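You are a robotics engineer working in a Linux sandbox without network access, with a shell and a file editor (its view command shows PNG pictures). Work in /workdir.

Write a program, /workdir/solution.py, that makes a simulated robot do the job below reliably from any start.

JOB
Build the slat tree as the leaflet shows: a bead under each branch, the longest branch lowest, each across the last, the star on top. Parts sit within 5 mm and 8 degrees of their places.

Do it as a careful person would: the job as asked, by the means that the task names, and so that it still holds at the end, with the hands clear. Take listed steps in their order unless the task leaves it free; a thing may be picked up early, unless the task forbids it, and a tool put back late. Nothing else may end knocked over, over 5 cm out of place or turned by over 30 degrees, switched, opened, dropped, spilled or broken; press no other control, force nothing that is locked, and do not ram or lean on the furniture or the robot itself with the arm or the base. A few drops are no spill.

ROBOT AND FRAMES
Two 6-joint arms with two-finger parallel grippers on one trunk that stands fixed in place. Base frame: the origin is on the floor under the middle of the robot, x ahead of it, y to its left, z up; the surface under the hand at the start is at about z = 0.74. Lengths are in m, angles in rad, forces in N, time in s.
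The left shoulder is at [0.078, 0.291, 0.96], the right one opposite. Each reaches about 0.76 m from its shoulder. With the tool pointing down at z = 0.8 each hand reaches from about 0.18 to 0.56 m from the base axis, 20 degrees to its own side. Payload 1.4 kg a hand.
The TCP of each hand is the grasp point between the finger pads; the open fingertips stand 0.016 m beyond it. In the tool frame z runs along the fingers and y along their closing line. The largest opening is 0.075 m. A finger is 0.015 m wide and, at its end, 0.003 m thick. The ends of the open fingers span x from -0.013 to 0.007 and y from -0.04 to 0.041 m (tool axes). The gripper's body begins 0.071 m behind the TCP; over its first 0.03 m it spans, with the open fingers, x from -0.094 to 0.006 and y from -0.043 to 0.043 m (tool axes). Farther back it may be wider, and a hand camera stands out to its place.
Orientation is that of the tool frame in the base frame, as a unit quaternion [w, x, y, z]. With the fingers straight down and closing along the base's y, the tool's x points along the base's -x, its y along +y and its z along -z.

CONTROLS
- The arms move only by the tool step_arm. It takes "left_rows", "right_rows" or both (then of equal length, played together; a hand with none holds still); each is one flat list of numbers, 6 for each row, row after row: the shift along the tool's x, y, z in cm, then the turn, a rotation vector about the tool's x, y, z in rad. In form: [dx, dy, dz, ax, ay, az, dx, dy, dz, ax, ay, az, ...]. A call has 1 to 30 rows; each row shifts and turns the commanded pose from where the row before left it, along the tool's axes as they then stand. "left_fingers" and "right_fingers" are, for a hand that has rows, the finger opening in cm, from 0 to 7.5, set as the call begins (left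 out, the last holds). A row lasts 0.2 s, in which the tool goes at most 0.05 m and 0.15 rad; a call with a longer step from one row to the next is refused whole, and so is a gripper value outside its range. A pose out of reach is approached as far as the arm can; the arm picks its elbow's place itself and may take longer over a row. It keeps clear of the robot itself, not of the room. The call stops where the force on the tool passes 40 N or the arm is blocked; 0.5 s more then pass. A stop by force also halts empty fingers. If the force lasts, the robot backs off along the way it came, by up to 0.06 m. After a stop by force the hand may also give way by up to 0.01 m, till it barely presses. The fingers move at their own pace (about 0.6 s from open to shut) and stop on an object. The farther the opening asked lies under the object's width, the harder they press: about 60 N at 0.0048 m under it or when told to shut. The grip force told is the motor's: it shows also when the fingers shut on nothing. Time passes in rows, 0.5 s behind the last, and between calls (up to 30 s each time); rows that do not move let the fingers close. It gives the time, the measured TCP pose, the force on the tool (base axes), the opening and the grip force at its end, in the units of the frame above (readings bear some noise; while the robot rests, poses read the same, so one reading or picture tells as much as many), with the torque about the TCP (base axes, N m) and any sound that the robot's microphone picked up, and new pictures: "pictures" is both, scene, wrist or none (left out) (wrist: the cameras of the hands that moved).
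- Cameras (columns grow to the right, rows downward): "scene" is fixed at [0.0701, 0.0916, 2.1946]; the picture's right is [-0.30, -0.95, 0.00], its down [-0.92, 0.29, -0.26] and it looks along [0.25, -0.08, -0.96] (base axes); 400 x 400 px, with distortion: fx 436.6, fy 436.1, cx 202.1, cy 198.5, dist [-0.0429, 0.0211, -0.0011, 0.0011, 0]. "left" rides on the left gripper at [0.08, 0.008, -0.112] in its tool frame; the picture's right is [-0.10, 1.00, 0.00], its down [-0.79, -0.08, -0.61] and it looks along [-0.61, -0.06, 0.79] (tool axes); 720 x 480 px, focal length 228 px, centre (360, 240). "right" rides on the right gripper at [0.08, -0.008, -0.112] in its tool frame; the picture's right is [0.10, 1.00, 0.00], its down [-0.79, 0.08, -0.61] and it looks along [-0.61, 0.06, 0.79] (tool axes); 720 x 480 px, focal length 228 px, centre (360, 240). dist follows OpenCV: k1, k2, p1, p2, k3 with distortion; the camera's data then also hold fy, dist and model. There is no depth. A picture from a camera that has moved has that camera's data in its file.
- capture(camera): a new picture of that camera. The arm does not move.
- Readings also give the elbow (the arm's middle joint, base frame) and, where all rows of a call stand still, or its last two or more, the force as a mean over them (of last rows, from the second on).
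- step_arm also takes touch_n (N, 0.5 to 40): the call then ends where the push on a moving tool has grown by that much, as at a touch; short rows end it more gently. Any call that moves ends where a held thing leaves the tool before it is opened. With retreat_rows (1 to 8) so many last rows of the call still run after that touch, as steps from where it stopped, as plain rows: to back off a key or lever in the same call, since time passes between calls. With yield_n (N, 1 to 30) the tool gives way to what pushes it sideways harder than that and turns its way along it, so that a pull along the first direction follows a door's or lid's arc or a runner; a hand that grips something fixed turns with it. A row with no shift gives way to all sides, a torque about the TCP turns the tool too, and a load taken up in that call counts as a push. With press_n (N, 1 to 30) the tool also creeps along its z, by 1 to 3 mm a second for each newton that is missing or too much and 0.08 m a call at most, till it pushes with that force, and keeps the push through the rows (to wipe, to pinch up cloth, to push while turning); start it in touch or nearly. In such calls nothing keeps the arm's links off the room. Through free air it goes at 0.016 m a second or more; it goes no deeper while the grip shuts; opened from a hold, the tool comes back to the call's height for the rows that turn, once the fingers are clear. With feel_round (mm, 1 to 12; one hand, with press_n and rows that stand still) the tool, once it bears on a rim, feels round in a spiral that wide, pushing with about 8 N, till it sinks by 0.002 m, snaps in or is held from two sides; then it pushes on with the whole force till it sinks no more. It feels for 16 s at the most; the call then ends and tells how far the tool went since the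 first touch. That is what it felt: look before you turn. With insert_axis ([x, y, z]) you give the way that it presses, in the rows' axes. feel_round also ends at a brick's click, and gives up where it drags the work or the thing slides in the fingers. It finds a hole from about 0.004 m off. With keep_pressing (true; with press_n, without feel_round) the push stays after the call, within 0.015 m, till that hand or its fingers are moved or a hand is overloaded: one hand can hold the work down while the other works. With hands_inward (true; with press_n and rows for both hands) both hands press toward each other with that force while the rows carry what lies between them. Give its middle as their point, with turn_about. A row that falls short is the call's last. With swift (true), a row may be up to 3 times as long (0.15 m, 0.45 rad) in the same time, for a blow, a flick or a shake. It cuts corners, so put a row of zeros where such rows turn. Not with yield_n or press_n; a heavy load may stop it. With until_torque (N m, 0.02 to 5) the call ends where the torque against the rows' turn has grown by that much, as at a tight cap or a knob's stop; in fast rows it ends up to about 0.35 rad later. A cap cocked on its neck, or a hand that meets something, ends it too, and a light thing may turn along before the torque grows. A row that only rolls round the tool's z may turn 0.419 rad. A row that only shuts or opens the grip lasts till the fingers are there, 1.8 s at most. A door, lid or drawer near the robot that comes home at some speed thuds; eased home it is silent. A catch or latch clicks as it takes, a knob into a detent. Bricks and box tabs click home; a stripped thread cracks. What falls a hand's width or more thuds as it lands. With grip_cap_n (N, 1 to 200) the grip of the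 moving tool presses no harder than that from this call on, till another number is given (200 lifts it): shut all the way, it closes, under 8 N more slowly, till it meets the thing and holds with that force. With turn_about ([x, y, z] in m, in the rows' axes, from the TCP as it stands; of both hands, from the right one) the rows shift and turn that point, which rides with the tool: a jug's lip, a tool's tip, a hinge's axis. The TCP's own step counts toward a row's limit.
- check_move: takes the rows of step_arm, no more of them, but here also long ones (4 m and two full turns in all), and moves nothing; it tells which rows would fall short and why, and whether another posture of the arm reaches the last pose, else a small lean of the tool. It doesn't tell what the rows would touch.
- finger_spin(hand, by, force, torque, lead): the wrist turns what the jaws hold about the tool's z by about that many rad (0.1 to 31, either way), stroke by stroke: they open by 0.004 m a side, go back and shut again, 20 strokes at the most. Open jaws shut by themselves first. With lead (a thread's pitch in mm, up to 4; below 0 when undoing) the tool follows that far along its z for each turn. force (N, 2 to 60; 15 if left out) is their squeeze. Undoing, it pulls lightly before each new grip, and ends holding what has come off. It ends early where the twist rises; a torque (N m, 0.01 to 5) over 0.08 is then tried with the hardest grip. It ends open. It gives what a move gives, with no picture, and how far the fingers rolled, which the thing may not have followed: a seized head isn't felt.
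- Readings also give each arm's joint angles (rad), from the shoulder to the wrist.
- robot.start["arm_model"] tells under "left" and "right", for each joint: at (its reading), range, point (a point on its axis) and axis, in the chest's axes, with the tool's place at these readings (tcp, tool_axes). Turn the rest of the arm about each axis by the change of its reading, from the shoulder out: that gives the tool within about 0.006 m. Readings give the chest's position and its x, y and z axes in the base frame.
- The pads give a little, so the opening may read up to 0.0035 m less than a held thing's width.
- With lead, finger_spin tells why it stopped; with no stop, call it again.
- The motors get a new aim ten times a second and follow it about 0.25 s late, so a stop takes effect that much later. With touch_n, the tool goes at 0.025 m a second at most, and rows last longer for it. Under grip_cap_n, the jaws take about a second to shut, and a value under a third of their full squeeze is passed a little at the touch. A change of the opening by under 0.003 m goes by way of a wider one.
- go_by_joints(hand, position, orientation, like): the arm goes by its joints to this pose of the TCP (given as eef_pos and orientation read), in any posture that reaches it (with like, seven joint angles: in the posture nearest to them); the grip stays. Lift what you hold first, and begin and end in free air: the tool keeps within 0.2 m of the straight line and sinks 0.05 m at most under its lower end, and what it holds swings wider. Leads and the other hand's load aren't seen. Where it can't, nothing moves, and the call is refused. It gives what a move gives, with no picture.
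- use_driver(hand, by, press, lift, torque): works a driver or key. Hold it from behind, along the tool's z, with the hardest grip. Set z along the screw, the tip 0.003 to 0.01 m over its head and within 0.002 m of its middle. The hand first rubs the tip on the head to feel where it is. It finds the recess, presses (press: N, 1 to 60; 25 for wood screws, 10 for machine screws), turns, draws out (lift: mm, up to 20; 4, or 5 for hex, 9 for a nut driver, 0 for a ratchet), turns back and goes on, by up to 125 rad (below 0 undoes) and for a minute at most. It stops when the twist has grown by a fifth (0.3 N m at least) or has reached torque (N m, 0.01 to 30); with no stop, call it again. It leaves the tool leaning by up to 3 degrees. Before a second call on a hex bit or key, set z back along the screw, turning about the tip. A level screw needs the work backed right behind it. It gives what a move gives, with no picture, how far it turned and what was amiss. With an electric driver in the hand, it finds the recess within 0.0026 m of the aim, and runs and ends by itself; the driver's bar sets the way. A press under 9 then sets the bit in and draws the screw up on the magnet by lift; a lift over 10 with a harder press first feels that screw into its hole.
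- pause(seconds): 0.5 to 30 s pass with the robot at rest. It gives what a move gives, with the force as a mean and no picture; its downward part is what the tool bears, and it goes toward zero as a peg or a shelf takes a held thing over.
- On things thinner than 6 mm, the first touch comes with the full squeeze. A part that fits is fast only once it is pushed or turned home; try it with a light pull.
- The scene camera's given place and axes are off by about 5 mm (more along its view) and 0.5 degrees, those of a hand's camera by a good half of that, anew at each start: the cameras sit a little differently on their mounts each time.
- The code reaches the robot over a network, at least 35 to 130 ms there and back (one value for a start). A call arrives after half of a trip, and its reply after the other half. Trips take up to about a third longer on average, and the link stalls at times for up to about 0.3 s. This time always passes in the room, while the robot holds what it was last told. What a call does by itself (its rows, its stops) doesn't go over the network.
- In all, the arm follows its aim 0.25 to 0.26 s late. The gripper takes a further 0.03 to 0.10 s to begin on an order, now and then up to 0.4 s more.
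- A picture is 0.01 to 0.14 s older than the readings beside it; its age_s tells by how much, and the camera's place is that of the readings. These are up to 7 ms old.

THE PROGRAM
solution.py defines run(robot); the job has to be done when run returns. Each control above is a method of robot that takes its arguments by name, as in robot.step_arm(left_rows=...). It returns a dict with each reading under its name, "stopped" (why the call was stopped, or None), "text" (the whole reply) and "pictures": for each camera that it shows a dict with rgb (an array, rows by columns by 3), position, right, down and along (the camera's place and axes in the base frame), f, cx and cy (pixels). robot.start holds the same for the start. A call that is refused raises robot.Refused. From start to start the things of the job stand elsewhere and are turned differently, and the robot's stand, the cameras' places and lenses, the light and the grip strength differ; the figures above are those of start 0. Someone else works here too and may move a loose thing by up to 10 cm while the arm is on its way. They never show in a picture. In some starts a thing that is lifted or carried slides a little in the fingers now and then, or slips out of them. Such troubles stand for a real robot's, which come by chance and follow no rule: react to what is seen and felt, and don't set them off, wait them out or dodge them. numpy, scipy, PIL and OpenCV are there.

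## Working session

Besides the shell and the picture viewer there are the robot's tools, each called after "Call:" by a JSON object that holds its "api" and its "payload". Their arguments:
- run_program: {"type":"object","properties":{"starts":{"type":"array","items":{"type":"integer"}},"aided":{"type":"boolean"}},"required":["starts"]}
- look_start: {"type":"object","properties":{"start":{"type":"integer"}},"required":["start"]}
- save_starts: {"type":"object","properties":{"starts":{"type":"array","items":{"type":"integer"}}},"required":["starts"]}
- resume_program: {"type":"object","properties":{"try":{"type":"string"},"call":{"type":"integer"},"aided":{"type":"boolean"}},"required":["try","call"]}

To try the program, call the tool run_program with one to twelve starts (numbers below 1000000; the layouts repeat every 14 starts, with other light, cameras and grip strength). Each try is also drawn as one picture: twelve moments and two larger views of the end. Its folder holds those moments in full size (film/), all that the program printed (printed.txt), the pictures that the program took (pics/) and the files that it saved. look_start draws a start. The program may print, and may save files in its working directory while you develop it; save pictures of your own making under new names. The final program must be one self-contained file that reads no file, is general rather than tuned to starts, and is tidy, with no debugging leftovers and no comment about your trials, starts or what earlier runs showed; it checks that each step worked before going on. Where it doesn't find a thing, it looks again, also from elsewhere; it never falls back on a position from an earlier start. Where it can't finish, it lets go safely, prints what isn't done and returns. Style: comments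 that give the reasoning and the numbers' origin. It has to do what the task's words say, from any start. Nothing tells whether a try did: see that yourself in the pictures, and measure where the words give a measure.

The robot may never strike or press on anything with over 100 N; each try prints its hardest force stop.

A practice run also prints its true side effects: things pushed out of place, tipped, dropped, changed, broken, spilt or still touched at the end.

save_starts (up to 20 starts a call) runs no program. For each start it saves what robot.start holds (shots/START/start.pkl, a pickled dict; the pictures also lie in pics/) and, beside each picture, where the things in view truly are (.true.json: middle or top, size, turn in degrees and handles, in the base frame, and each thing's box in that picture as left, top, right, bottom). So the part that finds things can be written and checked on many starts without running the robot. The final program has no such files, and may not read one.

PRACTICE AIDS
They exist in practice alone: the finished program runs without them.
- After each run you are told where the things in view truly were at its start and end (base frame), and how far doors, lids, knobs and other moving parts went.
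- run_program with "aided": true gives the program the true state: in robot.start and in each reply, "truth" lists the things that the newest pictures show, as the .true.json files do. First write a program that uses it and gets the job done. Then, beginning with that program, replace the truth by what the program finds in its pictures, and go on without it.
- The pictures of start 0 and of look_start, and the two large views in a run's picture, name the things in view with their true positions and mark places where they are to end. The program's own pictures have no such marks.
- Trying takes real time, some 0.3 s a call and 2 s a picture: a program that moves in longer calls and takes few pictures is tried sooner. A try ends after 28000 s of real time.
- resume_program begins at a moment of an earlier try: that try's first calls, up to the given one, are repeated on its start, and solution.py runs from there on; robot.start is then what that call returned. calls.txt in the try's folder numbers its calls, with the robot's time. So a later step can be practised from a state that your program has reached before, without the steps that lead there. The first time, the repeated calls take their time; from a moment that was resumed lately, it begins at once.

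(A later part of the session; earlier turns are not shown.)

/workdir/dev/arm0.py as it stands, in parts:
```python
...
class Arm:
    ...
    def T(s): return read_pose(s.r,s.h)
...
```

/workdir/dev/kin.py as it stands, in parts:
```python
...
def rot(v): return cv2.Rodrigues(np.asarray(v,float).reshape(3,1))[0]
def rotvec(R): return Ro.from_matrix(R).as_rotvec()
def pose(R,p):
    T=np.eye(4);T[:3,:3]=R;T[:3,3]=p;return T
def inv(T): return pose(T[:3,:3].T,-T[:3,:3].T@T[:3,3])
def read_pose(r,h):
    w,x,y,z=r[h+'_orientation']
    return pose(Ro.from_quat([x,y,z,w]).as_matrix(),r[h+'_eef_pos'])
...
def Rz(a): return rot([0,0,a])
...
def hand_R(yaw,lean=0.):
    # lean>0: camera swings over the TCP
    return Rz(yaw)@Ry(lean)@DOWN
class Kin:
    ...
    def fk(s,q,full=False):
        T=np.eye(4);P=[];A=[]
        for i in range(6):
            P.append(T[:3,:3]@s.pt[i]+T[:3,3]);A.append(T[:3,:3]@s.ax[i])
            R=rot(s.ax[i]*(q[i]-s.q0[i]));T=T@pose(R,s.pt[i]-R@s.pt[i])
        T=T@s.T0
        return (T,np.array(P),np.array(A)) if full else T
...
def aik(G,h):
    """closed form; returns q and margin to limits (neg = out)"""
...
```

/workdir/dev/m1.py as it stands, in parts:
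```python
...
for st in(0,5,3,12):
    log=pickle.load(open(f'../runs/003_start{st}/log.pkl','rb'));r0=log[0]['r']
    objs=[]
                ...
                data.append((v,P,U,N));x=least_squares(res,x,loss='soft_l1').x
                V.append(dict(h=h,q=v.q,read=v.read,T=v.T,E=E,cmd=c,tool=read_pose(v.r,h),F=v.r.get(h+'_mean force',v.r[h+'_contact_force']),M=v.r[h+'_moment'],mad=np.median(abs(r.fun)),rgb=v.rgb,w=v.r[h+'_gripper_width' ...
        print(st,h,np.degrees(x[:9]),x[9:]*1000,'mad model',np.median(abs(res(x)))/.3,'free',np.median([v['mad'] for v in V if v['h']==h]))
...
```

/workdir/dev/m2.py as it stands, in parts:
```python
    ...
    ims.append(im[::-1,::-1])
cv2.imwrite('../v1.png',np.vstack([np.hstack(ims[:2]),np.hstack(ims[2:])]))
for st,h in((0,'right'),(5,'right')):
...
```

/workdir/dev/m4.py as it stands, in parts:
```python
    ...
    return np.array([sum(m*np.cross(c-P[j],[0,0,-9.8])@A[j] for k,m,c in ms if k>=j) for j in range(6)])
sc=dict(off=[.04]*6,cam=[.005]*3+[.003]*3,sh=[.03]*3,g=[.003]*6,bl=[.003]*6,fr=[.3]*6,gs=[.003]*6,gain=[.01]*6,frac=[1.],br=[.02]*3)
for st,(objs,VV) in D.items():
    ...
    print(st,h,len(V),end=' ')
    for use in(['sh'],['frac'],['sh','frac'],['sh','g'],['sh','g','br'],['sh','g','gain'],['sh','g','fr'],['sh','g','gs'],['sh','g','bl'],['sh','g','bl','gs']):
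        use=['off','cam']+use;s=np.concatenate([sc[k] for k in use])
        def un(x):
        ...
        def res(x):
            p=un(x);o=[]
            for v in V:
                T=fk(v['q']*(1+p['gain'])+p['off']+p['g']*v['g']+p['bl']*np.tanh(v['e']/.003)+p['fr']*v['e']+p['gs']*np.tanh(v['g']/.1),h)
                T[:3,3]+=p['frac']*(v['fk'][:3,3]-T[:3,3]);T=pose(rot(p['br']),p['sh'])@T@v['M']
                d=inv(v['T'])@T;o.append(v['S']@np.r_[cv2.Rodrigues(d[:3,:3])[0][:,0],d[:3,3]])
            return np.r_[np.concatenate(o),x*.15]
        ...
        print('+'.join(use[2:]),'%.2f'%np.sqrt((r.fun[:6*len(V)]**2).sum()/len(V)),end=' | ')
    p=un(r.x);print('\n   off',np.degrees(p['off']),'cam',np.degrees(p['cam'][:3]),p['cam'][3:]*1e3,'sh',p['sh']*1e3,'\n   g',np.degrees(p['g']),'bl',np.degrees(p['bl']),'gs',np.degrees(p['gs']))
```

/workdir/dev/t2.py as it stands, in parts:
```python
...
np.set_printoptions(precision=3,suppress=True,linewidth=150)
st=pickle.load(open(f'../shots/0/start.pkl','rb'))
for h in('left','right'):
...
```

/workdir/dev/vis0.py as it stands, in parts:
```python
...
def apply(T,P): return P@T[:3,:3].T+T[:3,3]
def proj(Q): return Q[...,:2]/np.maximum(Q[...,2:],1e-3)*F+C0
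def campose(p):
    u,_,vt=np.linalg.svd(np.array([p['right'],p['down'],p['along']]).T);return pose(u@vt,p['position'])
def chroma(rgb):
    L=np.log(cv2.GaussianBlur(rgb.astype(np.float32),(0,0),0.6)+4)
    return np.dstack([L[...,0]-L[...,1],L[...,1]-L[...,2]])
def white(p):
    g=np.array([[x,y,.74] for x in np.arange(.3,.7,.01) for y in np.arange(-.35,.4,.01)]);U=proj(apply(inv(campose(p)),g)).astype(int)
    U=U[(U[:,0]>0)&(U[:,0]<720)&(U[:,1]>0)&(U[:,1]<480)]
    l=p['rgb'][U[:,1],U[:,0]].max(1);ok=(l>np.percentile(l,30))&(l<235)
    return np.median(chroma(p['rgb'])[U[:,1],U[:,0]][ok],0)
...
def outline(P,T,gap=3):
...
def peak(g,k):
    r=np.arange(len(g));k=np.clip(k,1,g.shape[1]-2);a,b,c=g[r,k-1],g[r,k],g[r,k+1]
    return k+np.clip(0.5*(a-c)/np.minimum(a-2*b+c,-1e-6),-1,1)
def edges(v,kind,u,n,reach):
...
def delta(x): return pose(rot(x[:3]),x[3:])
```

```bash
cd /workdir/dev && export OMP_NUM_THREADS=1; sed -i "s/@T@v\['M'\]$/@T@v['M']@delta(p['cam'])/" m4.py; python3 m4.py
```

```text
0 left 19 sh 0.74 | frac 1.34 | sh+frac 0.73 | sh+g 0.65 | sh+g+br 0.47 | sh+g+gain 0.62 | sh+g+fr 0.56 | sh+g+gs 0.63 | sh+g+bl 0.55 | sh+g+bl+gs 0.55 | 
   off [ 0.36 -0.88  0.36  0.48  0.99  2.15] cam [-0.34  0.18  0.08] [ 0.63 -0.17  0.19] sh [ 8.43 -0.78  1.44] 
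   g [ 0.    0.05  0.21  0.1  -0.08  0.  ] bl [-0.05 -0.02 -0.02 -0.01 -0.13 -0.04] gs [-0.   -0.01  0.   -0.12  0.05  0.  ]
0 right 19 sh 0.97 | frac 2.02 | sh+frac 0.90 | sh+g 0.84 | sh+g+br 0.53 | sh+g+gain 0.72 | sh+g+fr 0.72 | sh+g+gs 0.81 | sh+g+bl 0.72 | sh+g+bl+gs 0.71 | 
   off [ 0.36 -1.68  1.56  1.02  0.67 -1.2 ] cam [-0.62  0.17  0.19] [-4.88 -1.54  0.72] sh [13.34  3.47 -1.13] 
   g [ 0.    0.1   0.05  0.27 -0.31 -0.  ] bl [-0.08  0.03  0.01  0.   -0.15 -0.1 ] gs [ 0.   -0.01  0.01  0.04  0.1   0.  ]
5 left 22 sh 0.77 | frac 2.49 | sh+frac 0.72 | sh+g 0.65 | sh+g+br 0.51 | sh+g+gain 0.64 | sh+g+fr 0.53 | sh+g+gs 0.65 | sh+g+bl 0.60 | sh+g+bl+gs 0.59 | 
   off [-0.19 -2.8   2.91  4.23 -0.17 -1.16] cam [ 0.   -0.01 -0.06] [ 1.77  1.82 -0.69] sh [ 24.1   -1.38 -10.42] 
   g [-0.    0.14 -0.22  0.24 -0.04  0.  ] bl [ 0.06 -0.05 -0.05 -0.08 -0.07  0.03] gs [ 0.   -0.02  0.02  0.07 -0.12  0.  ]
5 right 22 sh 1.10 | frac 1.82 | sh+frac 1.08 | sh+g 1.01 | sh+g+br 0.57 | sh+g+gain 0.98 | sh+g+fr 0.91 | sh+g+gs 0.99 | sh+g+bl 0.91 | sh+g+bl+gs 0.89 | 
   off [ 0.13 -1.83  2.39 -6.52 -0.71  1.58] cam [-0.14 -0.28 -0.27] [ 4.22 -1.1  -0.38] sh [-11.99  -5.34   8.85] 
   g [-0.    0.11 -0.    0.35 -0.19 -0.  ] bl [-0.05 -0.02  0.07  0.04 -0.15  0.03] gs [-0.   -0.01  0.01  0.2   0.01  0.  ]
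3 left 22 sh 0.52 | frac 0.66 | sh+frac 0.51 | sh+g 0.46 | sh+g+br 0.43 | sh+g+gain 0.42 | sh+g+fr 0.38 | sh+g+gs 0.43 | sh+g+bl 0.39 | sh+g+bl+gs 0.36 | 
   off [ 0.04 -0.74 -0.3   0.52  0.56  3.62] cam [ 0.19 -0.04 -0.05] [-3.52 -3.61  1.18] sh [ 2.05  3.42 -1.59] 
   g [0.   0.06 0.08 0.15 0.15 0.  ] bl [ 0.03 -0.02 -0.02 -0.03 -0.09 -0.05] gs [ 0.   -0.   -0.    0.07  0.22  0.  ]
3 right 15 sh 0.49 | frac 0.56 | sh+frac 0.49 | sh+g 0.42 | sh+g+br 0.38 | sh+g+gain 0.39 | sh+g+fr 0.33 | sh+g+gs 0.33 | sh+g+bl 0.29 | sh+g+bl+gs 0.23 | 
   off [ 0.09 -0.3  -0.5   0.23  0.71  0.69] cam [-0.05  0.03  0.02] [ 1.14 -1.32  1.28] sh [-0.75  0.88 -4.15] 
   g [ 0.    0.03 -0.03 -0.   -0.02  0.  ] bl [ 0.05  0.01 -0.06 -0.07 -0.1  -0.1 ] gs [ 0.   -0.   -0.    0.23  0.05  0.  ]
12 left 20 sh 0.61 | frac 0.90 | sh+frac 0.60 | sh+g 0.53 | sh+g+br 0.45 | sh+g+gain 0.49 | sh+g+fr 0.48 | sh+g+gs 0.46 | sh+g+bl 0.48 | sh+g+bl+gs 0.42 | 
   off [-0.63 -0.99  0.92 -2.09 -2.78  0.58] cam [0.12 0.53 0.34] [2.06 1.46 1.19] sh [-2.55  4.59 -0.96] 
   g [-0.    0.07 -0.02  0.01  0.    0.  ] bl [-0.03 -0.02  0.   -0.02 -0.07 -0.01] gs [ 0.   -0.01  0.01  0.13  0.13  0.  ]
12 right 21 sh 0.72 | frac 1.37 | sh+frac 0.71 | sh+g 0.65 | sh+g+br 0.50 | sh+g+gain 0.62 | sh+g+fr 0.61 | sh+g+gs 0.59 | sh+g+bl 0.61 | sh+g+bl+gs 0.56 | 
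   off [-0.41 -0.31 -0.51  0.75 -2.02  2.22] cam [-0.24 -0.   -0.05] [ 2.02  0.19 -3.74] sh [ 7.42 -6.12  1.79] 
   g [-0.    0.05  0.2   0.01 -0.11  0.  ] bl [-0.   -0.08 -0.01 -0.   -0.07 -0.05] gs [ 0.   -0.   -0.    0.22  0.02  0.  ]
```

```bash
cd /workdir/dev && export OMP_NUM_THREADS=1; python3 - <<'E'
s=open('m4.py').read()
import re
a=s.index("for use in(");b=s.index("\n",a)
s=s[:a]+"for use in([],['g'],['g','gs'],['g','gs','gain'],['g','gs','frac'],['g','gs','scl'],['g','gs','fr'],['g','bl'],['g','gs','bl']):"+s[b:]
s=s.replace("use=['off','cam']+use","use=['off','cam','sh','br']+use").replace("use[2:]","use[4:]").replace("frac=[1.],","frac=[1.],scl=[.01]*3,").replace(";T=pose(rot",";T[:3,3]+=p['scl']*(T[:3,3]-[.4,0,.9]);T=pose(np.eye(3),[.06,.3*(1 if h=='left' else -1),.92])@pose(rot").replace("p['sh'])@T","p['sh'])@pose(np.eye(3),[-.06,-.3*(1 if h=='left' else -1),-.92])@T").replace("'\\n   g'","'br',np.degrees(p['br']),'\\n   g'")
open('m5.py','w').write(s)
E
python3 m5.py
```

```text
0 left 19  0.53 | g 0.47 | g+gs 0.43 | g+gs+gain 0.42 | g+gs+frac 0.43 | g+gs+scl 0.43 | g+gs+fr 0.30 | g+bl 0.33 | g+gs+bl 0.31 | 
   off [0.28 0.6  0.23 0.64 1.   2.23] cam [-0.14  0.1   0.02] [0.97 0.62 2.07] sh [ 3.88 -0.42 -1.65] br [-0.04 -1.17 -0.08] 
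   g [-0.    0.02  0.08  0.3   0.04  0.  ] bl [-0.04 -0.09 -0.05 -0.   -0.13 -0.06] gs [ 0.    0.01  0.   -0.14  0.11 -0.  ]
0 right 19  0.61 | g 0.53 | g+gs 0.52 | g+gs+gain 0.47 | g+gs+frac 0.52 | g+gs+scl 0.49 | g+gs+fr 0.41 | g+bl 0.44 | g+gs+bl 0.44 | 
   off [ 0.19  0.58 -0.61  1.36  0.44 -1.29] cam [-0.29  0.07  0.12] [-3.95 -1.15  1.77] sh [ 7.59  2.97 -2.75] br [-0.14 -1.28  0.05] 
   g [ 0.    0.03  0.23  0.26  0.01 -0.  ] bl [-0.03 -0.06 -0.1  -0.01 -0.09 -0.08] gs [ 0.    0.   -0.   -0.01  0.05  0.  ]
5 left 22  0.56 | g 0.51 | g+gs 0.49 | g+gs+gain 0.47 | g+gs+frac 0.48 | g+gs+scl 0.47 | g+gs+fr 0.33 | g+bl 0.38 | g+gs+bl 0.37 | 
   off [-0.04 -0.04  0.83  4.2  -0.18 -1.06] cam [0.18 0.18 0.14] [0.75 2.06 1.82] sh [20.62  1.03 -8.1 ] br [-0.45 -1.27  0.03] 
   g [ 0.    0.07  0.02  0.16  0.14 -0.  ] bl [ 0.06 -0.04 -0.04 -0.06 -0.1  -0.04] gs [-0.   -0.    0.    0.12  0.05 -0.  ]
5 right 22  0.62 | g 0.57 | g+gs 0.52 | g+gs+gain 0.50 | g+gs+frac 0.53 | g+gs+scl 0.50 | g+gs+fr 0.40 | g+bl 0.47 | g+gs+bl 0.42 | 
   off [-0.1   0.35  0.34 -6.05 -0.7   1.61] cam [-0.3  -0.04 -0.05] [ 1.59 -2.51  0.06] sh [-20.74  -1.17   5.68] br [-0.55 -1.27 -0.02] 
   g [ 0.    0.04  0.11  0.36 -0.1   0.  ] bl [-0.05 -0.06  0.01 -0.01 -0.1  -0.01] gs [ 0.    0.    0.    0.11  0.18 -0.  ]
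3 left 22  0.46 | g 0.43 | g+gs 0.41 | g+gs+gain 0.40 | g+gs+frac 0.40 | g+gs+scl 0.40 | g+gs+fr 0.32 | g+bl 0.35 | g+gs+bl 0.33 | 
   off [ 0.03  0.02 -0.6   0.4   0.53  3.63] cam [ 0.26 -0.09 -0.09] [-3.24 -2.84  1.01] sh [ 0.32  2.88 -2.09] br [ 0.13 -0.43  0.02] 
   g [-0.    0.05  0.09  0.13  0.14  0.  ] bl [ 0.01 -0.04 -0.02 -0.01 -0.1  -0.03] gs [-0.    0.   -0.    0.08  0.17  0.  ]
3 right 15  0.46 | g 0.38 | g+gs 0.28 | g+gs+gain 0.26 | g+gs+frac 0.28 | g+gs+scl 0.28 | g+gs+fr 0.18 | g+bl 0.23 | g+gs+bl 0.16 | 
   off [ 0.05  0.48 -0.88  0.12  0.69  0.72] cam [0.07 0.04 0.02] [ 1.07 -0.79  1.65] sh [-2.79  1.09 -4.91] br [-0.03 -0.62  0.02] 
   g [-0.    0.01  0.01  0.02  0.04  0.  ] bl [ 0.03 -0.03 -0.03 -0.05 -0.11 -0.11] gs [ 0.    0.   -0.01  0.21  0.07 -0.  ]
12 left 20  0.49 | g 0.45 | g+gs 0.35 | g+gs+gain 0.33 | g+gs+frac 0.35 | g+gs+scl 0.34 | g+gs+fr 0.26 | g+bl 0.36 | g+gs+bl 0.27 | 
   off [-0.59  0.18  0.46 -2.1  -2.75  0.56] cam [0.15 0.4  0.22] [2.98 0.91 2.8 ] sh [-6.34  3.48 -2.76] br [ 0.09 -0.97  0.14] 
   g [ 0.    0.05 -0.04  0.25 -0.02 -0.  ] bl [-0.03 -0.03 -0.01 -0.04 -0.09 -0.05] gs [-0.    0.    0.    0.12  0.22 -0.  ]
12 right 21  0.56 | g 0.50 | g+gs 0.41 | g+gs+gain 0.37 | g+gs+frac 0.40 | g+gs+scl 0.38 | g+gs+fr 0.37 | g+bl 0.44 | g+gs+bl 0.37 | 
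   off [-0.4   0.84 -0.83  1.18 -1.92  2.23] cam [-0.25  0.09  0.05] [ 1.04 -0.19 -2.86] sh [ 3.45 -4.34 -2.88] br [-0.15 -1.16 -0.08] 
   g [ 0.    0.02  0.09  0.21 -0.13 -0.  ] bl [ 0.01 -0.03 -0.01 -0.05 -0.06 -0.04] gs [-0.    0.01 -0.    0.2   0.18 -0.  ]
```

```bash
cd /workdir/dev && export OMP_NUM_THREADS=1; python3 - <<'E'
s=open('m5.py').read()
a=s.index("for use in(");b=s.index("\n",a)
s=s[:a]+"for use in(['g','gs','fr','sin'],['g','gs','fr','ax'],['g','gs','fr','bl'],['g','gs','fr']):"+s[b:]
s=s.replace("'bl',np.degrees(p['bl'])","'fr',p['fr']").replace("scl=[.01]*3,","scl=[.01]*3,sin=[.003]*12,ax=[.003]*4,").replace("+p['off']+","+p['off']+p['sin'][:6]*np.sin(2*v['q'])+p['sin'][6:]*np.cos(2*v['q'])+")
s=s.replace("rot(p['br'])","rot(p['br']+fk(v['q'],h,True)[2][1]*(p['ax'][0]*3+p['ax'][1]*v['g'][1]))")
open('m6.py','w').write(s)
E
python3 m6.py
```

```text
0 left 19 g+gs+fr+sin 0.27 | g+gs+fr+ax 0.30 | g+gs+fr+bl 0.28 | g+gs+fr 0.30 | 
   off [0.31 0.6  0.2  0.77 1.   2.24] cam [-0.15  0.14  0.06] [0.63 0.61 2.36] sh [ 3.77 -0.12 -2.14] br [-0.08 -1.21 -0.06] 
   g [ 0.    0.03  0.05  0.34 -0.03 -0.  ] fr [-0.18 -0.18 -0.12 -0.07 -0.25 -0.12] gs [-0.    0.   -0.   -0.13  0.13  0.  ]
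0 right 19 g+gs+fr+sin 0.36 | g+gs+fr+ax 0.40 | g+gs+fr+bl 0.38 | g+gs+fr 0.41 | 
   off [ 0.21  0.73 -0.95  1.77  0.43 -1.26] cam [-0.31  0.04  0.09] [-3.64 -1.47  1.85] sh [ 7.49  2.63 -3.82] br [-0.15 -1.29  0.06] 
   g [ 0.    0.02  0.21  0.15  0.03 -0.  ] fr [-0.28 -0.1  -0.23 -0.1  -0.19 -0.14] gs [-0.    0.   -0.01 -0.02  0.05 -0.  ]
5 left 22 g+gs+fr+sin 0.28 | g+gs+fr+ax 0.31 | g+gs+fr+bl 0.31 | g+gs+fr 0.33 | 
   off [-0.05 -0.25  0.66  4.54 -0.2  -1.08] cam [0.13 0.19 0.16] [0.76 0.7  2.62] sh [20.97  0.85 -7.95] br [-0.43 -1.17  0.04] 
   g [ 0.    0.08 -0.01  0.2   0.08  0.  ] fr [ 0.24 -0.22 -0.17 -0.16 -0.2  -0.05] gs [-0.   -0.    0.    0.1   0.05  0.  ]
5 right 22 g+gs+fr+sin 0.36 | g+gs+fr+ax 0.40 | g+gs+fr+bl 0.38 | g+gs+fr 0.40 | 
   off [-0.09  0.46  0.36 -6.29 -0.69  1.6 ] cam [-0.29 -0.03 -0.03] [ 1.75 -2.64  0.51] sh [-20.58  -1.47   6.87] br [-0.55 -1.28 -0.03] 
   g [ 0.    0.03  0.15  0.31 -0.12 -0.  ] fr [-0.22 -0.08  0.09  0.   -0.23 -0.02] gs [ 0.   -0.   -0.    0.1   0.18 -0.  ]
3 left 22 g+gs+fr+sin 0.27 | g+gs+fr+ax 0.31 | g+gs+fr+bl 0.30 | g+gs+fr 0.32 | 
   off [ 0.04  0.03 -0.45  0.49  0.58  3.62] cam [ 0.26 -0.09 -0.1 ] [-3.18 -2.73  0.91] sh [ 0.25  2.73 -2.68] br [ 0.12 -0.43  0.02] 
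   g [0.   0.04 0.04 0.18 0.1  0.  ] fr [-0.04 -0.12 -0.13 -0.07 -0.19 -0.03] gs [-0.    0.   -0.    0.07  0.16 -0.  ]
3 right 15 g+gs+fr+sin 0.16 | g+gs+fr+ax 0.18 | g+gs+fr+bl 0.16 | g+gs+fr 0.18 | 
   off [ 0.09  0.68 -0.84  0.22  0.72  0.76] cam [0.05 0.02 0.02] [ 1.02 -0.64  1.75] sh [-3.13  0.94 -5.53] br [-0.   -0.74  0.02] 
   g [-0.    0.   -0.03 -0.    0.05  0.  ] fr [-0.   -0.16 -0.14 -0.13 -0.2  -0.13] gs [-0.    0.   -0.    0.21  0.09  0.  ]
12 left 20 g+gs+fr+sin 0.23 | g+gs+fr+ax 0.26 | g+gs+fr+bl 0.25 | g+gs+fr 0.26 | 
   off [-0.6   0.19  0.36 -2.   -2.78  0.57] cam [0.13 0.38 0.2 ] [3.   0.94 2.66] sh [-6.19  3.58 -3.3 ] br [ 0.14 -1.    0.14] 
   g [-0.    0.05 -0.03  0.24 -0.01 -0.  ] fr [-0.21 -0.05 -0.06 -0.09 -0.21 -0.12] gs [-0.    0.    0.    0.11  0.23 -0.  ]
12 right 21 g+gs+fr+sin 0.32 | g+gs+fr+ax 0.37 | g+gs+fr+bl 0.36 | g+gs+fr 0.37 | 
   off [-0.4   0.81 -0.91  1.15 -1.94  2.2 ] cam [-0.23  0.1   0.05] [ 1.1  -0.17 -2.79] sh [ 3.42 -4.29 -2.73] br [-0.16 -1.13 -0.11] 
   g [ 0.    0.02  0.11  0.17 -0.13  0.  ] fr [-0.   -0.15 -0.09 -0.08 -0.12 -0.07] gs [ 0.    0.   -0.01  0.21  0.18 -0.  ]
```

```bash
cd /workdir/dev
python3 - <<'E'
import cv2,numpy as np,pickle
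o=[]
for h in('left','right'):
    row=[]
    for s in(0,4,8):
        im=pickle.load(open(f'/workdir/shots/{s}/start.pkl','rb'))['pictures'][h]['rgb'][...,::-1]
        im=(255*(im/255.)**.6).astype(np.uint8)
        row.append(cv2.resize(im[190:330,230:490],None,fx=2.4,fy=2.4,interpolation=cv2.INTER_CUBIC))
    o.append(np.hstack(row))
im=cv2.imread('/workdir/runs/002_start0/pics/079_left.png')[::-1,::-1][250:460,200:460];im2=cv2.imread('/workdir/runs/002_start0/pics/081_left.png')[::-1,::-1][180:390,220:480]
o.append(cv2.resize((255*(np.hstack([im,im2])/255.)**.6).astype(np.uint8),None,fx=3.6,fy=3.6,interpolation=cv2.INTER_CUBIC))
cv2.imwrite('/workdir/v1.png',np.vstack(o))
E
```

```text
(no output)
```

View /workdir/v1.png

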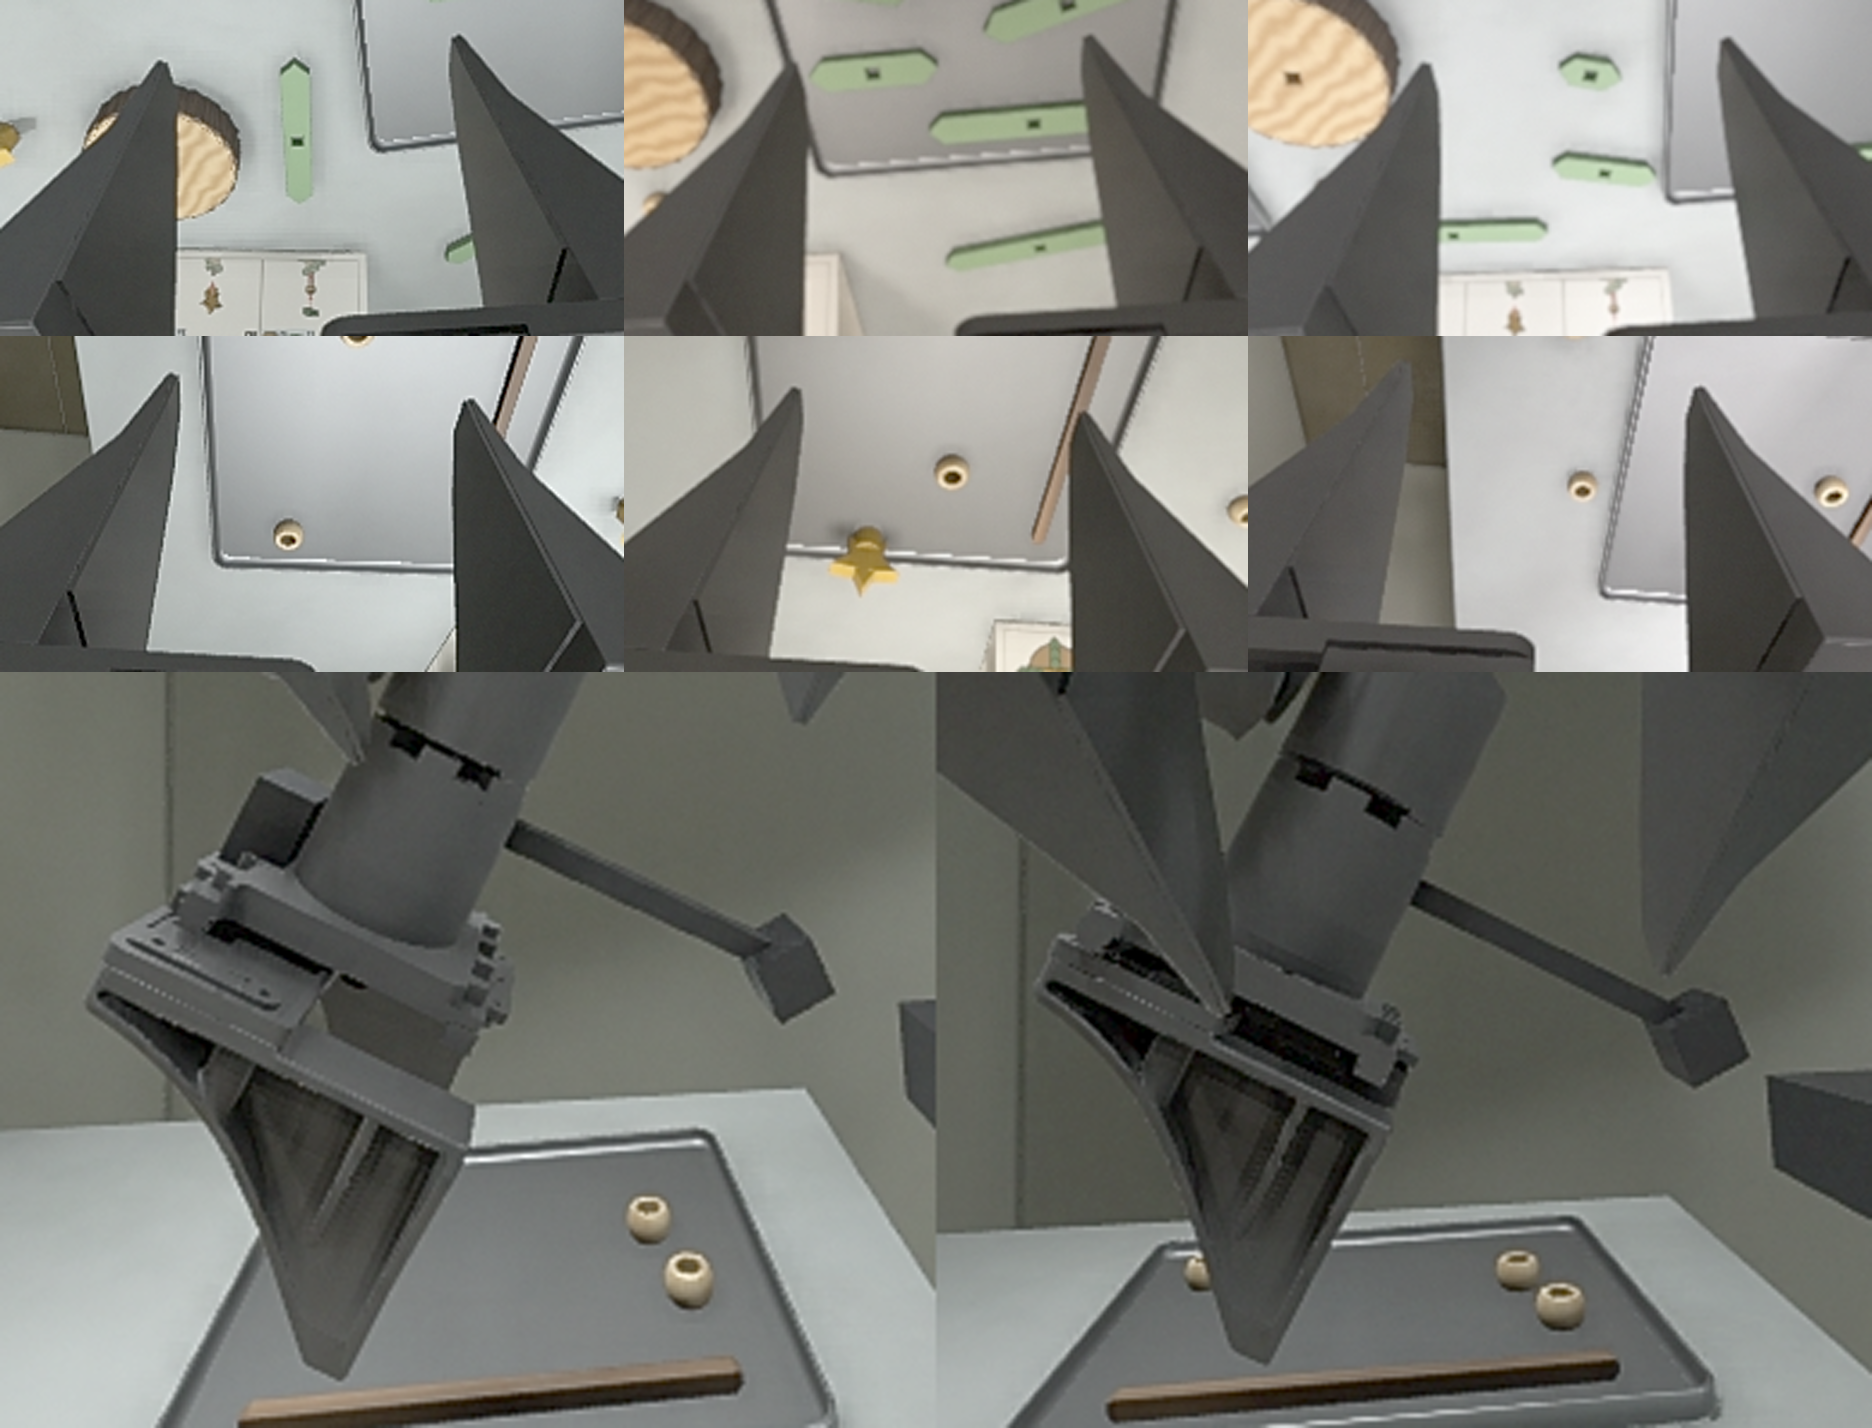

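```bash
cd /workdir/dev && export OMP_NUM_THREADS=1; cat > f1.py <<'E'
from vis0 import *
np.set_printoptions(precision=2,suppress=True,linewidth=190)
def line(s):
    t1,t2,t3,zk,xe,xf,zt,x0,y0=s/1000
    return np.array([[x0,t3,-.04],[x0,t2,zk],[x0,t1,zt],[x0,y0,zt],[xe,y0,zt],[xf,y0,-.03]])
seg=[(0,t) for t in np.linspace(.1,.85,10)]+[(1,t) for t in np.linspace(.2,.9,8)]+[(2,t) for t in (.4,.5,.6)]+[(3,t) for t in (.3,.5,.7)]+[(4,t) for t in np.linspace(.1,1,14)]
I=np.array([a for a,b in seg]);Tt=np.array([b for a,b in seg])[:,None]
def pts(s,w):
    L=line(s)+[0,w/2,0];P=L[I]+(L[I+1]-L[I])*Tt;D=(L[I+1]-L[I])
    return np.vstack([P,P*[1,-1,1]]),np.vstack([D,-D*[1,-1,1]])
G=[]
for st in range(28):
    r=pickle.load(open(f'../shots/{st}/start.pkl','rb'))
    for h in('left','right'):
        rs=[r]
        if st in(0,5,3,12): rs+=[e['r'] for e in pickle.load(open(f'../runs/003_start{st}/log.pkl','rb'))[1:] if e['h']==h]
        Ms=[inv(read_pose(x,h))@campose(x['pictures'][h]) for x in rs]
        G.append(dict(st=st,h=h,x=np.zeros(6),Ms=Ms,ims=[(x['pictures'][h]['rgb'].astype(np.float32)@np.float32([.299,.587,.114]),x[h+'_gripper_width']) for x in rs]))
M={}
for h in('left','right'):
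    A=np.array([m for g in G if g['h']==h for m in g['Ms']]);m=A.mean(0);u,_,vt=np.linalg.svd(m[:3,:3]);M[h]=pose(u@vt,m[:3,3]);print(h,rotvec(M[h][:3,:3]).round(5).tolist(),M[h][:3,3].round(5).tolist(),A[:,:3,3].std(0)*1e3)
s=np.array([3,9,28,-8,-4,-35,16,7,0.]);s0=s.copy()
for it,reach in enumerate((10,10,5,3,3,2,2,2,2,2)):
    for g in G:
        T=inv(M[g['h']]@delta(g['x']));d=[]
        for Y,w in g['ims']:
            P,D=pts(s,w);u=proj(apply(T,P));t=proj(apply(T,P+D*.01))-u;n=t[:,::-1]*[-1,1]/np.linalg.norm(t,axis=1)[:,None]
            ss=np.arange(-reach-.5,reach+.51,.5);pr=cv2.remap(Y,(u[:,None]+n[:,None]*ss[:,None]).astype(np.float32),None,cv2.INTER_CUBIC)
            gr=pr[:,2:]-pr[:,:-2];k=gr.argmax(1);d.append((w,u+n*(-reach+.5*peak(gr,k))[:,None],n*(gr.max(1)>8)[:,None]/len(g['ims'])**.25))
        g['d']=d
    def res(g,x,s):
        T=inv(M[g['h']]@delta(x))
        return np.concatenate([((proj(apply(T,pts(s,w)[0]))-U)*N).sum(1) for w,U,N in g['d']]+[x/np.repeat([.0035,.0025],3)*.6])
    for g in G: g['x']=least_squares(lambda x:res(g,x,s),g['x'],loss='soft_l1',f_scale=.5).x
    # variable projection step on the shape
    A=[];b=[]
    for g in G:
        r0=res(g,g['x'],s);w=1/np.sqrt(1+(r0/.5)**2)**.5;w[-6:]=1
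        Jx=np.array([(res(g,g['x']+e*1e-6,s)-r0)/1e-6 for e in np.eye(6)]).T*w[:,None];Js=np.array([(res(g,g['x'],s+e*1e-3)-r0)/1e-3 for e in np.eye(9)]).T*w[:,None]
        pj=lambda y:y-Jx@np.linalg.lstsq(Jx,y,rcond=None)[0]
        A.append(pj(Js));b.append(pj(r0*w))
    s=s-np.linalg.lstsq(np.vstack(A+[np.eye(9)*.1]),np.concatenate(b+[(s-s0)*.1]),rcond=None)[0]
    print(s,np.median(abs(np.concatenate(b))))
X=np.array([g['x'] for g in G]);print(X.mean(0)*1e3,X.std(0)*1e3)
for g in G:
    if len(g['ims'])>1: print(g['st'],g['h'],np.degrees(g['x'][:3]),g['x'][3:]*1e3)
E
time python3 f1.py
```

```text
left [-0.49645, -0.54791, 1.60185] [0.07967, 0.0079, -0.11211] [0.88 1.05 0.37]
right [-0.53366, -0.48416, 1.41582] [0.07998, -0.00782, -0.11188] [0.23 0.23 0.2 ]
[  3.08   9.13  26.69  -7.99  -7.95 -42.    20.23   4.7    0.32] 0.2979576788201689
[  2.91   7.95  19.53 -11.75  -8.83 -39.65  16.     5.25   0.38] 0.25734669496987284
[  2.94   8.08  19.41 -11.39  -9.41 -38.98  15.72   5.52   0.5 ] 0.10943047496692557
[  2.8    7.72  19.54 -11.72  -9.19 -38.98  15.69   5.51   0.48] 0.13657718440278105
[  2.82   7.7   19.59 -11.63  -9.1  -38.95  15.71   5.51   0.46] 0.09899206206604691
[  2.81   7.69  19.58 -11.65  -9.02 -38.96  15.7    5.52   0.46] 0.09553070805832425
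[  2.8    7.69  19.58 -11.63  -9.01 -38.98  15.71   5.52   0.46] 0.094862311493145
[  2.81   7.68  19.57 -11.64  -9.01 -38.97  15.7    5.53   0.46] 0.09545537078252414
[  2.8    7.69  19.57 -11.65  -9.02 -38.98  15.7    5.52   0.46] 0.09502769154683319
[  2.81   7.69  19.58 -11.64  -9.01 -38.98  15.7    5.52   0.46] 0.09462697750848274
[ 1.35  0.05  0.    0.06 -0.02 -0.03] [3.35 1.49 2.42 1.95 1.76 3.5 ]
0 left [-0.08  0.04  0.1 ] [ 0.61 -0.5   2.05]
0 right [-0.19  0.16 -0.07] [-2.96 -1.06  2.68]
3 left [ 0.36 -0.02 -0.03] [-3.35 -4.04  2.11]
3 right [ 0.13 -0.   -0.06] [ 1.16 -1.77  3.02]
5 left [0.11 0.07 0.21] [ 0.64 -0.95  3.72]
5 right [-0.08  0.22 -0.28] [ 0.74  0.37 -0.78]
12 left [0.21 0.16 0.24] [ 3.72 -1.53  4.09]
12 right [-0.07  0.19 -0.13] [ 0.48  0.62 -3.27]
real	0m9.473s
user	0m8.751s
sys	0m0.315s
```

```bash
cd /workdir/dev && export OMP_NUM_THREADS=1; cat > s1.py <<'E'
from vis0 import *
np.set_printoptions(precision=2,suppress=True,linewidth=190)
for st in range(28):
    r=pickle.load(open(f'../shots/{st}/start.pkl','rb'));m=(inv(read_pose(r,'left'))@campose(r['pictures']['left']))[:3,3]*1e3
    if abs(m-[80,8,-112]).max()>1:print(st,m)
for st in(0,5,3,12):
    for i,e in enumerate(pickle.load(open(f'../runs/003_start{st}/log.pkl','rb'))[1:]):
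        r=e['r'];m=(inv(read_pose(r,'left'))@campose(r['pictures']['left']))[:3,3]*1e3
        if e['h']=='left' and abs(m-[80,8,-112]).max()>1.5:print(st,i,m,r['pictures']['left']['age_s'] if 'age_s' in r['pictures']['left'] else r['pictures']['left'].keys())
D=pickle.load(open('m3.pkl','rb'))
def star(s):
    R,ri,zc,t,rs,hs=s/1000;o=[]
    for k in range(5):
        o.append(np.array([[r*np.sin(a),y,zc+r*np.cos(a)] for y in(t,-t) for r,d in((R,0),(ri,.5),(ri,-.5),(ri,1.5),(ri,-1.5),(ri,2.5))[:3]+((0,0),) for a in[(k+d)*.4*np.pi]]))
    a=np.arange(24)*np.pi/12
    return o+[np.vstack([np.c_[rs*np.cos(a),rs*np.sin(a),a*0+z] for z in(0,hs)])]
V=D[0][1];x=np.array([29,14,33,7,12,18.,502,-100,115.]);ims=[]
class W:pass
wh={h:white(pickle.load(open('../shots/0/start.pkl','rb'))['pictures'][h]) for h in('left','right')}
for v in V:
    v['v']=W();v['v'].maps=np.dstack([v['rgb'].astype(np.float32)@np.float32([.299,.587,.114]),chroma(v['rgb'])-wh[v['h']].astype(np.float32)])
TT=lambda x:pose(Rz(np.radians(x[8])),[x[6]/1e3,x[7]/1e3,.74])
for reach in(12,12,8,5,3,2,2):
    d=[]
    for v in V:
        T=inv(v['T'])@TT(x);S=star(x[:6])
        if v['mad']>.3 or len(v['E'])<6 or T[2,3]>.35 or T[2,3]<.05:continue
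        hulls=[cv2.convexHull(proj(apply(T,P)).astype(np.float32)) for P in S]
        for k,P in enumerate(S):
            i,j,t,u,n=outline(P,T)
            if not len(u):continue
            e,ok=edges(v['v'],'star',u,n,reach)
            ok&=np.array([all(cv2.pointPolygonTest(H,tuple(p),False)<0 for H in hulls) for p in u+n])
            d.append((v,k,i[ok],j[ok],t[ok,None],(u+n*e[:,None])[ok],n[ok]))
    def res(x):
        S=star(x[:6]);return np.concatenate([((proj(apply(inv(v['T'])@TT(x),S[k][i]*(1-t)+S[k][j]*t))-U)*N).sum(1) for v,k,i,j,t,U,N in d])
    r=least_squares(res,x,loss='soft_l1',f_scale=.5,max_nfev=10);x=r.x;print(x,np.median(abs(r.fun)))
# orthophotos
def ortho(v,z,px=.001):
    A=np.array([[0,-px,.95],[-px,0,.7],[0,0,z],[0,0,1]]);H=np.array([[F,0,C0[0]],[0,F,C0[1]],[0,0,1]])@(inv(v['T'])@A)[:3]
    im=cv2.warpPerspective(v['rgb'].astype(np.float32),H,(1400,850),flags=cv2.WARP_INVERSE_MAP|cv2.INTER_LINEAR,borderValue=(np.nan,)*3)
    yy,xx=np.mgrid[:850,:1400];im[H[2,0]*xx+H[2,1]*yy+H[2,2]<.02]=np.nan
    return im.astype(np.float16)
o=[]
for st,z in((0,.752),(3,.756)):
    st=np.array([ortho(v,z) for v in D[st][1] if v['mad']<.3 and len(v['E'])>14][:16])
    o.append(np.vstack([np.nan_to_num(np.nanmedian(st[:,i:i+50].astype(np.float32),0)) for i in range(0,850,50)])[...,::-1].astype(np.uint8))
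cv2.imwrite('../v1.png',np.vstack(o))
E
time python3 s1.py 2>&1 | grep -v -i warn
```

```text
  o.append(np.vstack([np.nan_to_num(np.nanmedian(st[:,i:i+50].astype(np.float32),0)) for i in range(0,850,50)])[...,::-1].astype(np.uint8))
0 [  79.4     9.09 -112.44]
3 [  79.51    6.77 -112.08]
4 [  78.91    7.26 -112.21]
5 [  79.98    6.33 -112.15]
6 [  81.14    7.76 -112.61]
7 [  80.32    9.27 -112.33]
8 [  79.98    6.38 -112.42]
9 [  81.45    7.03 -112.29]
10 [  81.25    8.11 -111.97]
11 [  81.04    6.65 -112.42]
13 [  79.26    6.84 -112.5 ]
14 [  81.38    6.57 -112.63]
16 [  79.13    6.56 -112.41]
18 [  79.9     9.18 -111.96]
20 [  78.67    8.41 -112.29]
21 [  81.52    8.36 -112.21]
22 [  78.89    7.91 -112.03]
23 [  78.94    7.51 -112.06]
25 [  81.47    7.98 -112.12]
26 [  80.74    9.56 -112.11]
27 [  79.9     9.2  -111.94]
0 32 [  80.02    9.51 -112.54] 0.088
5 4 [  78.47    8.69 -111.14] 0.025
5 6 [  78.28    8.03 -111.72] 0.019
5 14 [  78.24    7.85 -111.8 ] 0.032
5 20 [  79.34    6.48 -112.15] 0.02
5 28 [  78.4     7.8  -111.72] 0.033
5 30 [  79.79    6.45 -112.32] 0.037
5 34 [  80.13    6.   -112.44] 0.022
5 36 [  78.43    7.82 -111.62] 0.035
5 38 [  80.03    6.42 -112.16] 0.04
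3 6 [  78.24    7.75 -112.32] 0.033
3 8 [  78.3     7.97 -112.19] 0.023
3 16 [  80.35    6.25 -112.2 ] 0.046
3 22 [  80.52    6.28 -112.49] 0.025
3 24 [  80.11    5.97 -112.33] 0.031
3 28 [  79.76    6.3  -112.53] 0.049
3 32 [  78.47    8.33 -111.35] 0.04
3 36 [  80.42    6.39 -112.2 ] 0.02
3 38 [  79.99    6.34 -111.81] 0.024
3 40 [  79.6     6.18 -112.43] 0.028
[  27.96   14.24   32.79    6.5    11.64   40.45  493.45 -108.36  106.09] 0.5552575089991197
[  28.53   13.81   32.89    6.46   11.53   41.07  492.83 -108.56  105.35] 0.28467349098208244
[  28.52   13.74   32.86    6.48   11.53   41.6   492.86 -108.52  105.31] 0.2996290307715138
[  28.52   13.74   32.89    6.49   11.49   42.09  492.82 -108.53  105.35] 0.29773617401887714
[  28.55   13.72   32.92    6.49   11.44   42.51  492.8  -108.56  105.39] 0.3069543250018964
[  28.57   13.74   32.93    6.49   11.42   42.67  492.78 -108.58  105.43] 0.3028533534663779
[  28.58   13.72   32.9     6.49   11.47   42.6   492.8  -108.55  105.42] 0.30069591280147334
real	0m9.406s
user	0m8.413s
sys	0m1.159s
```

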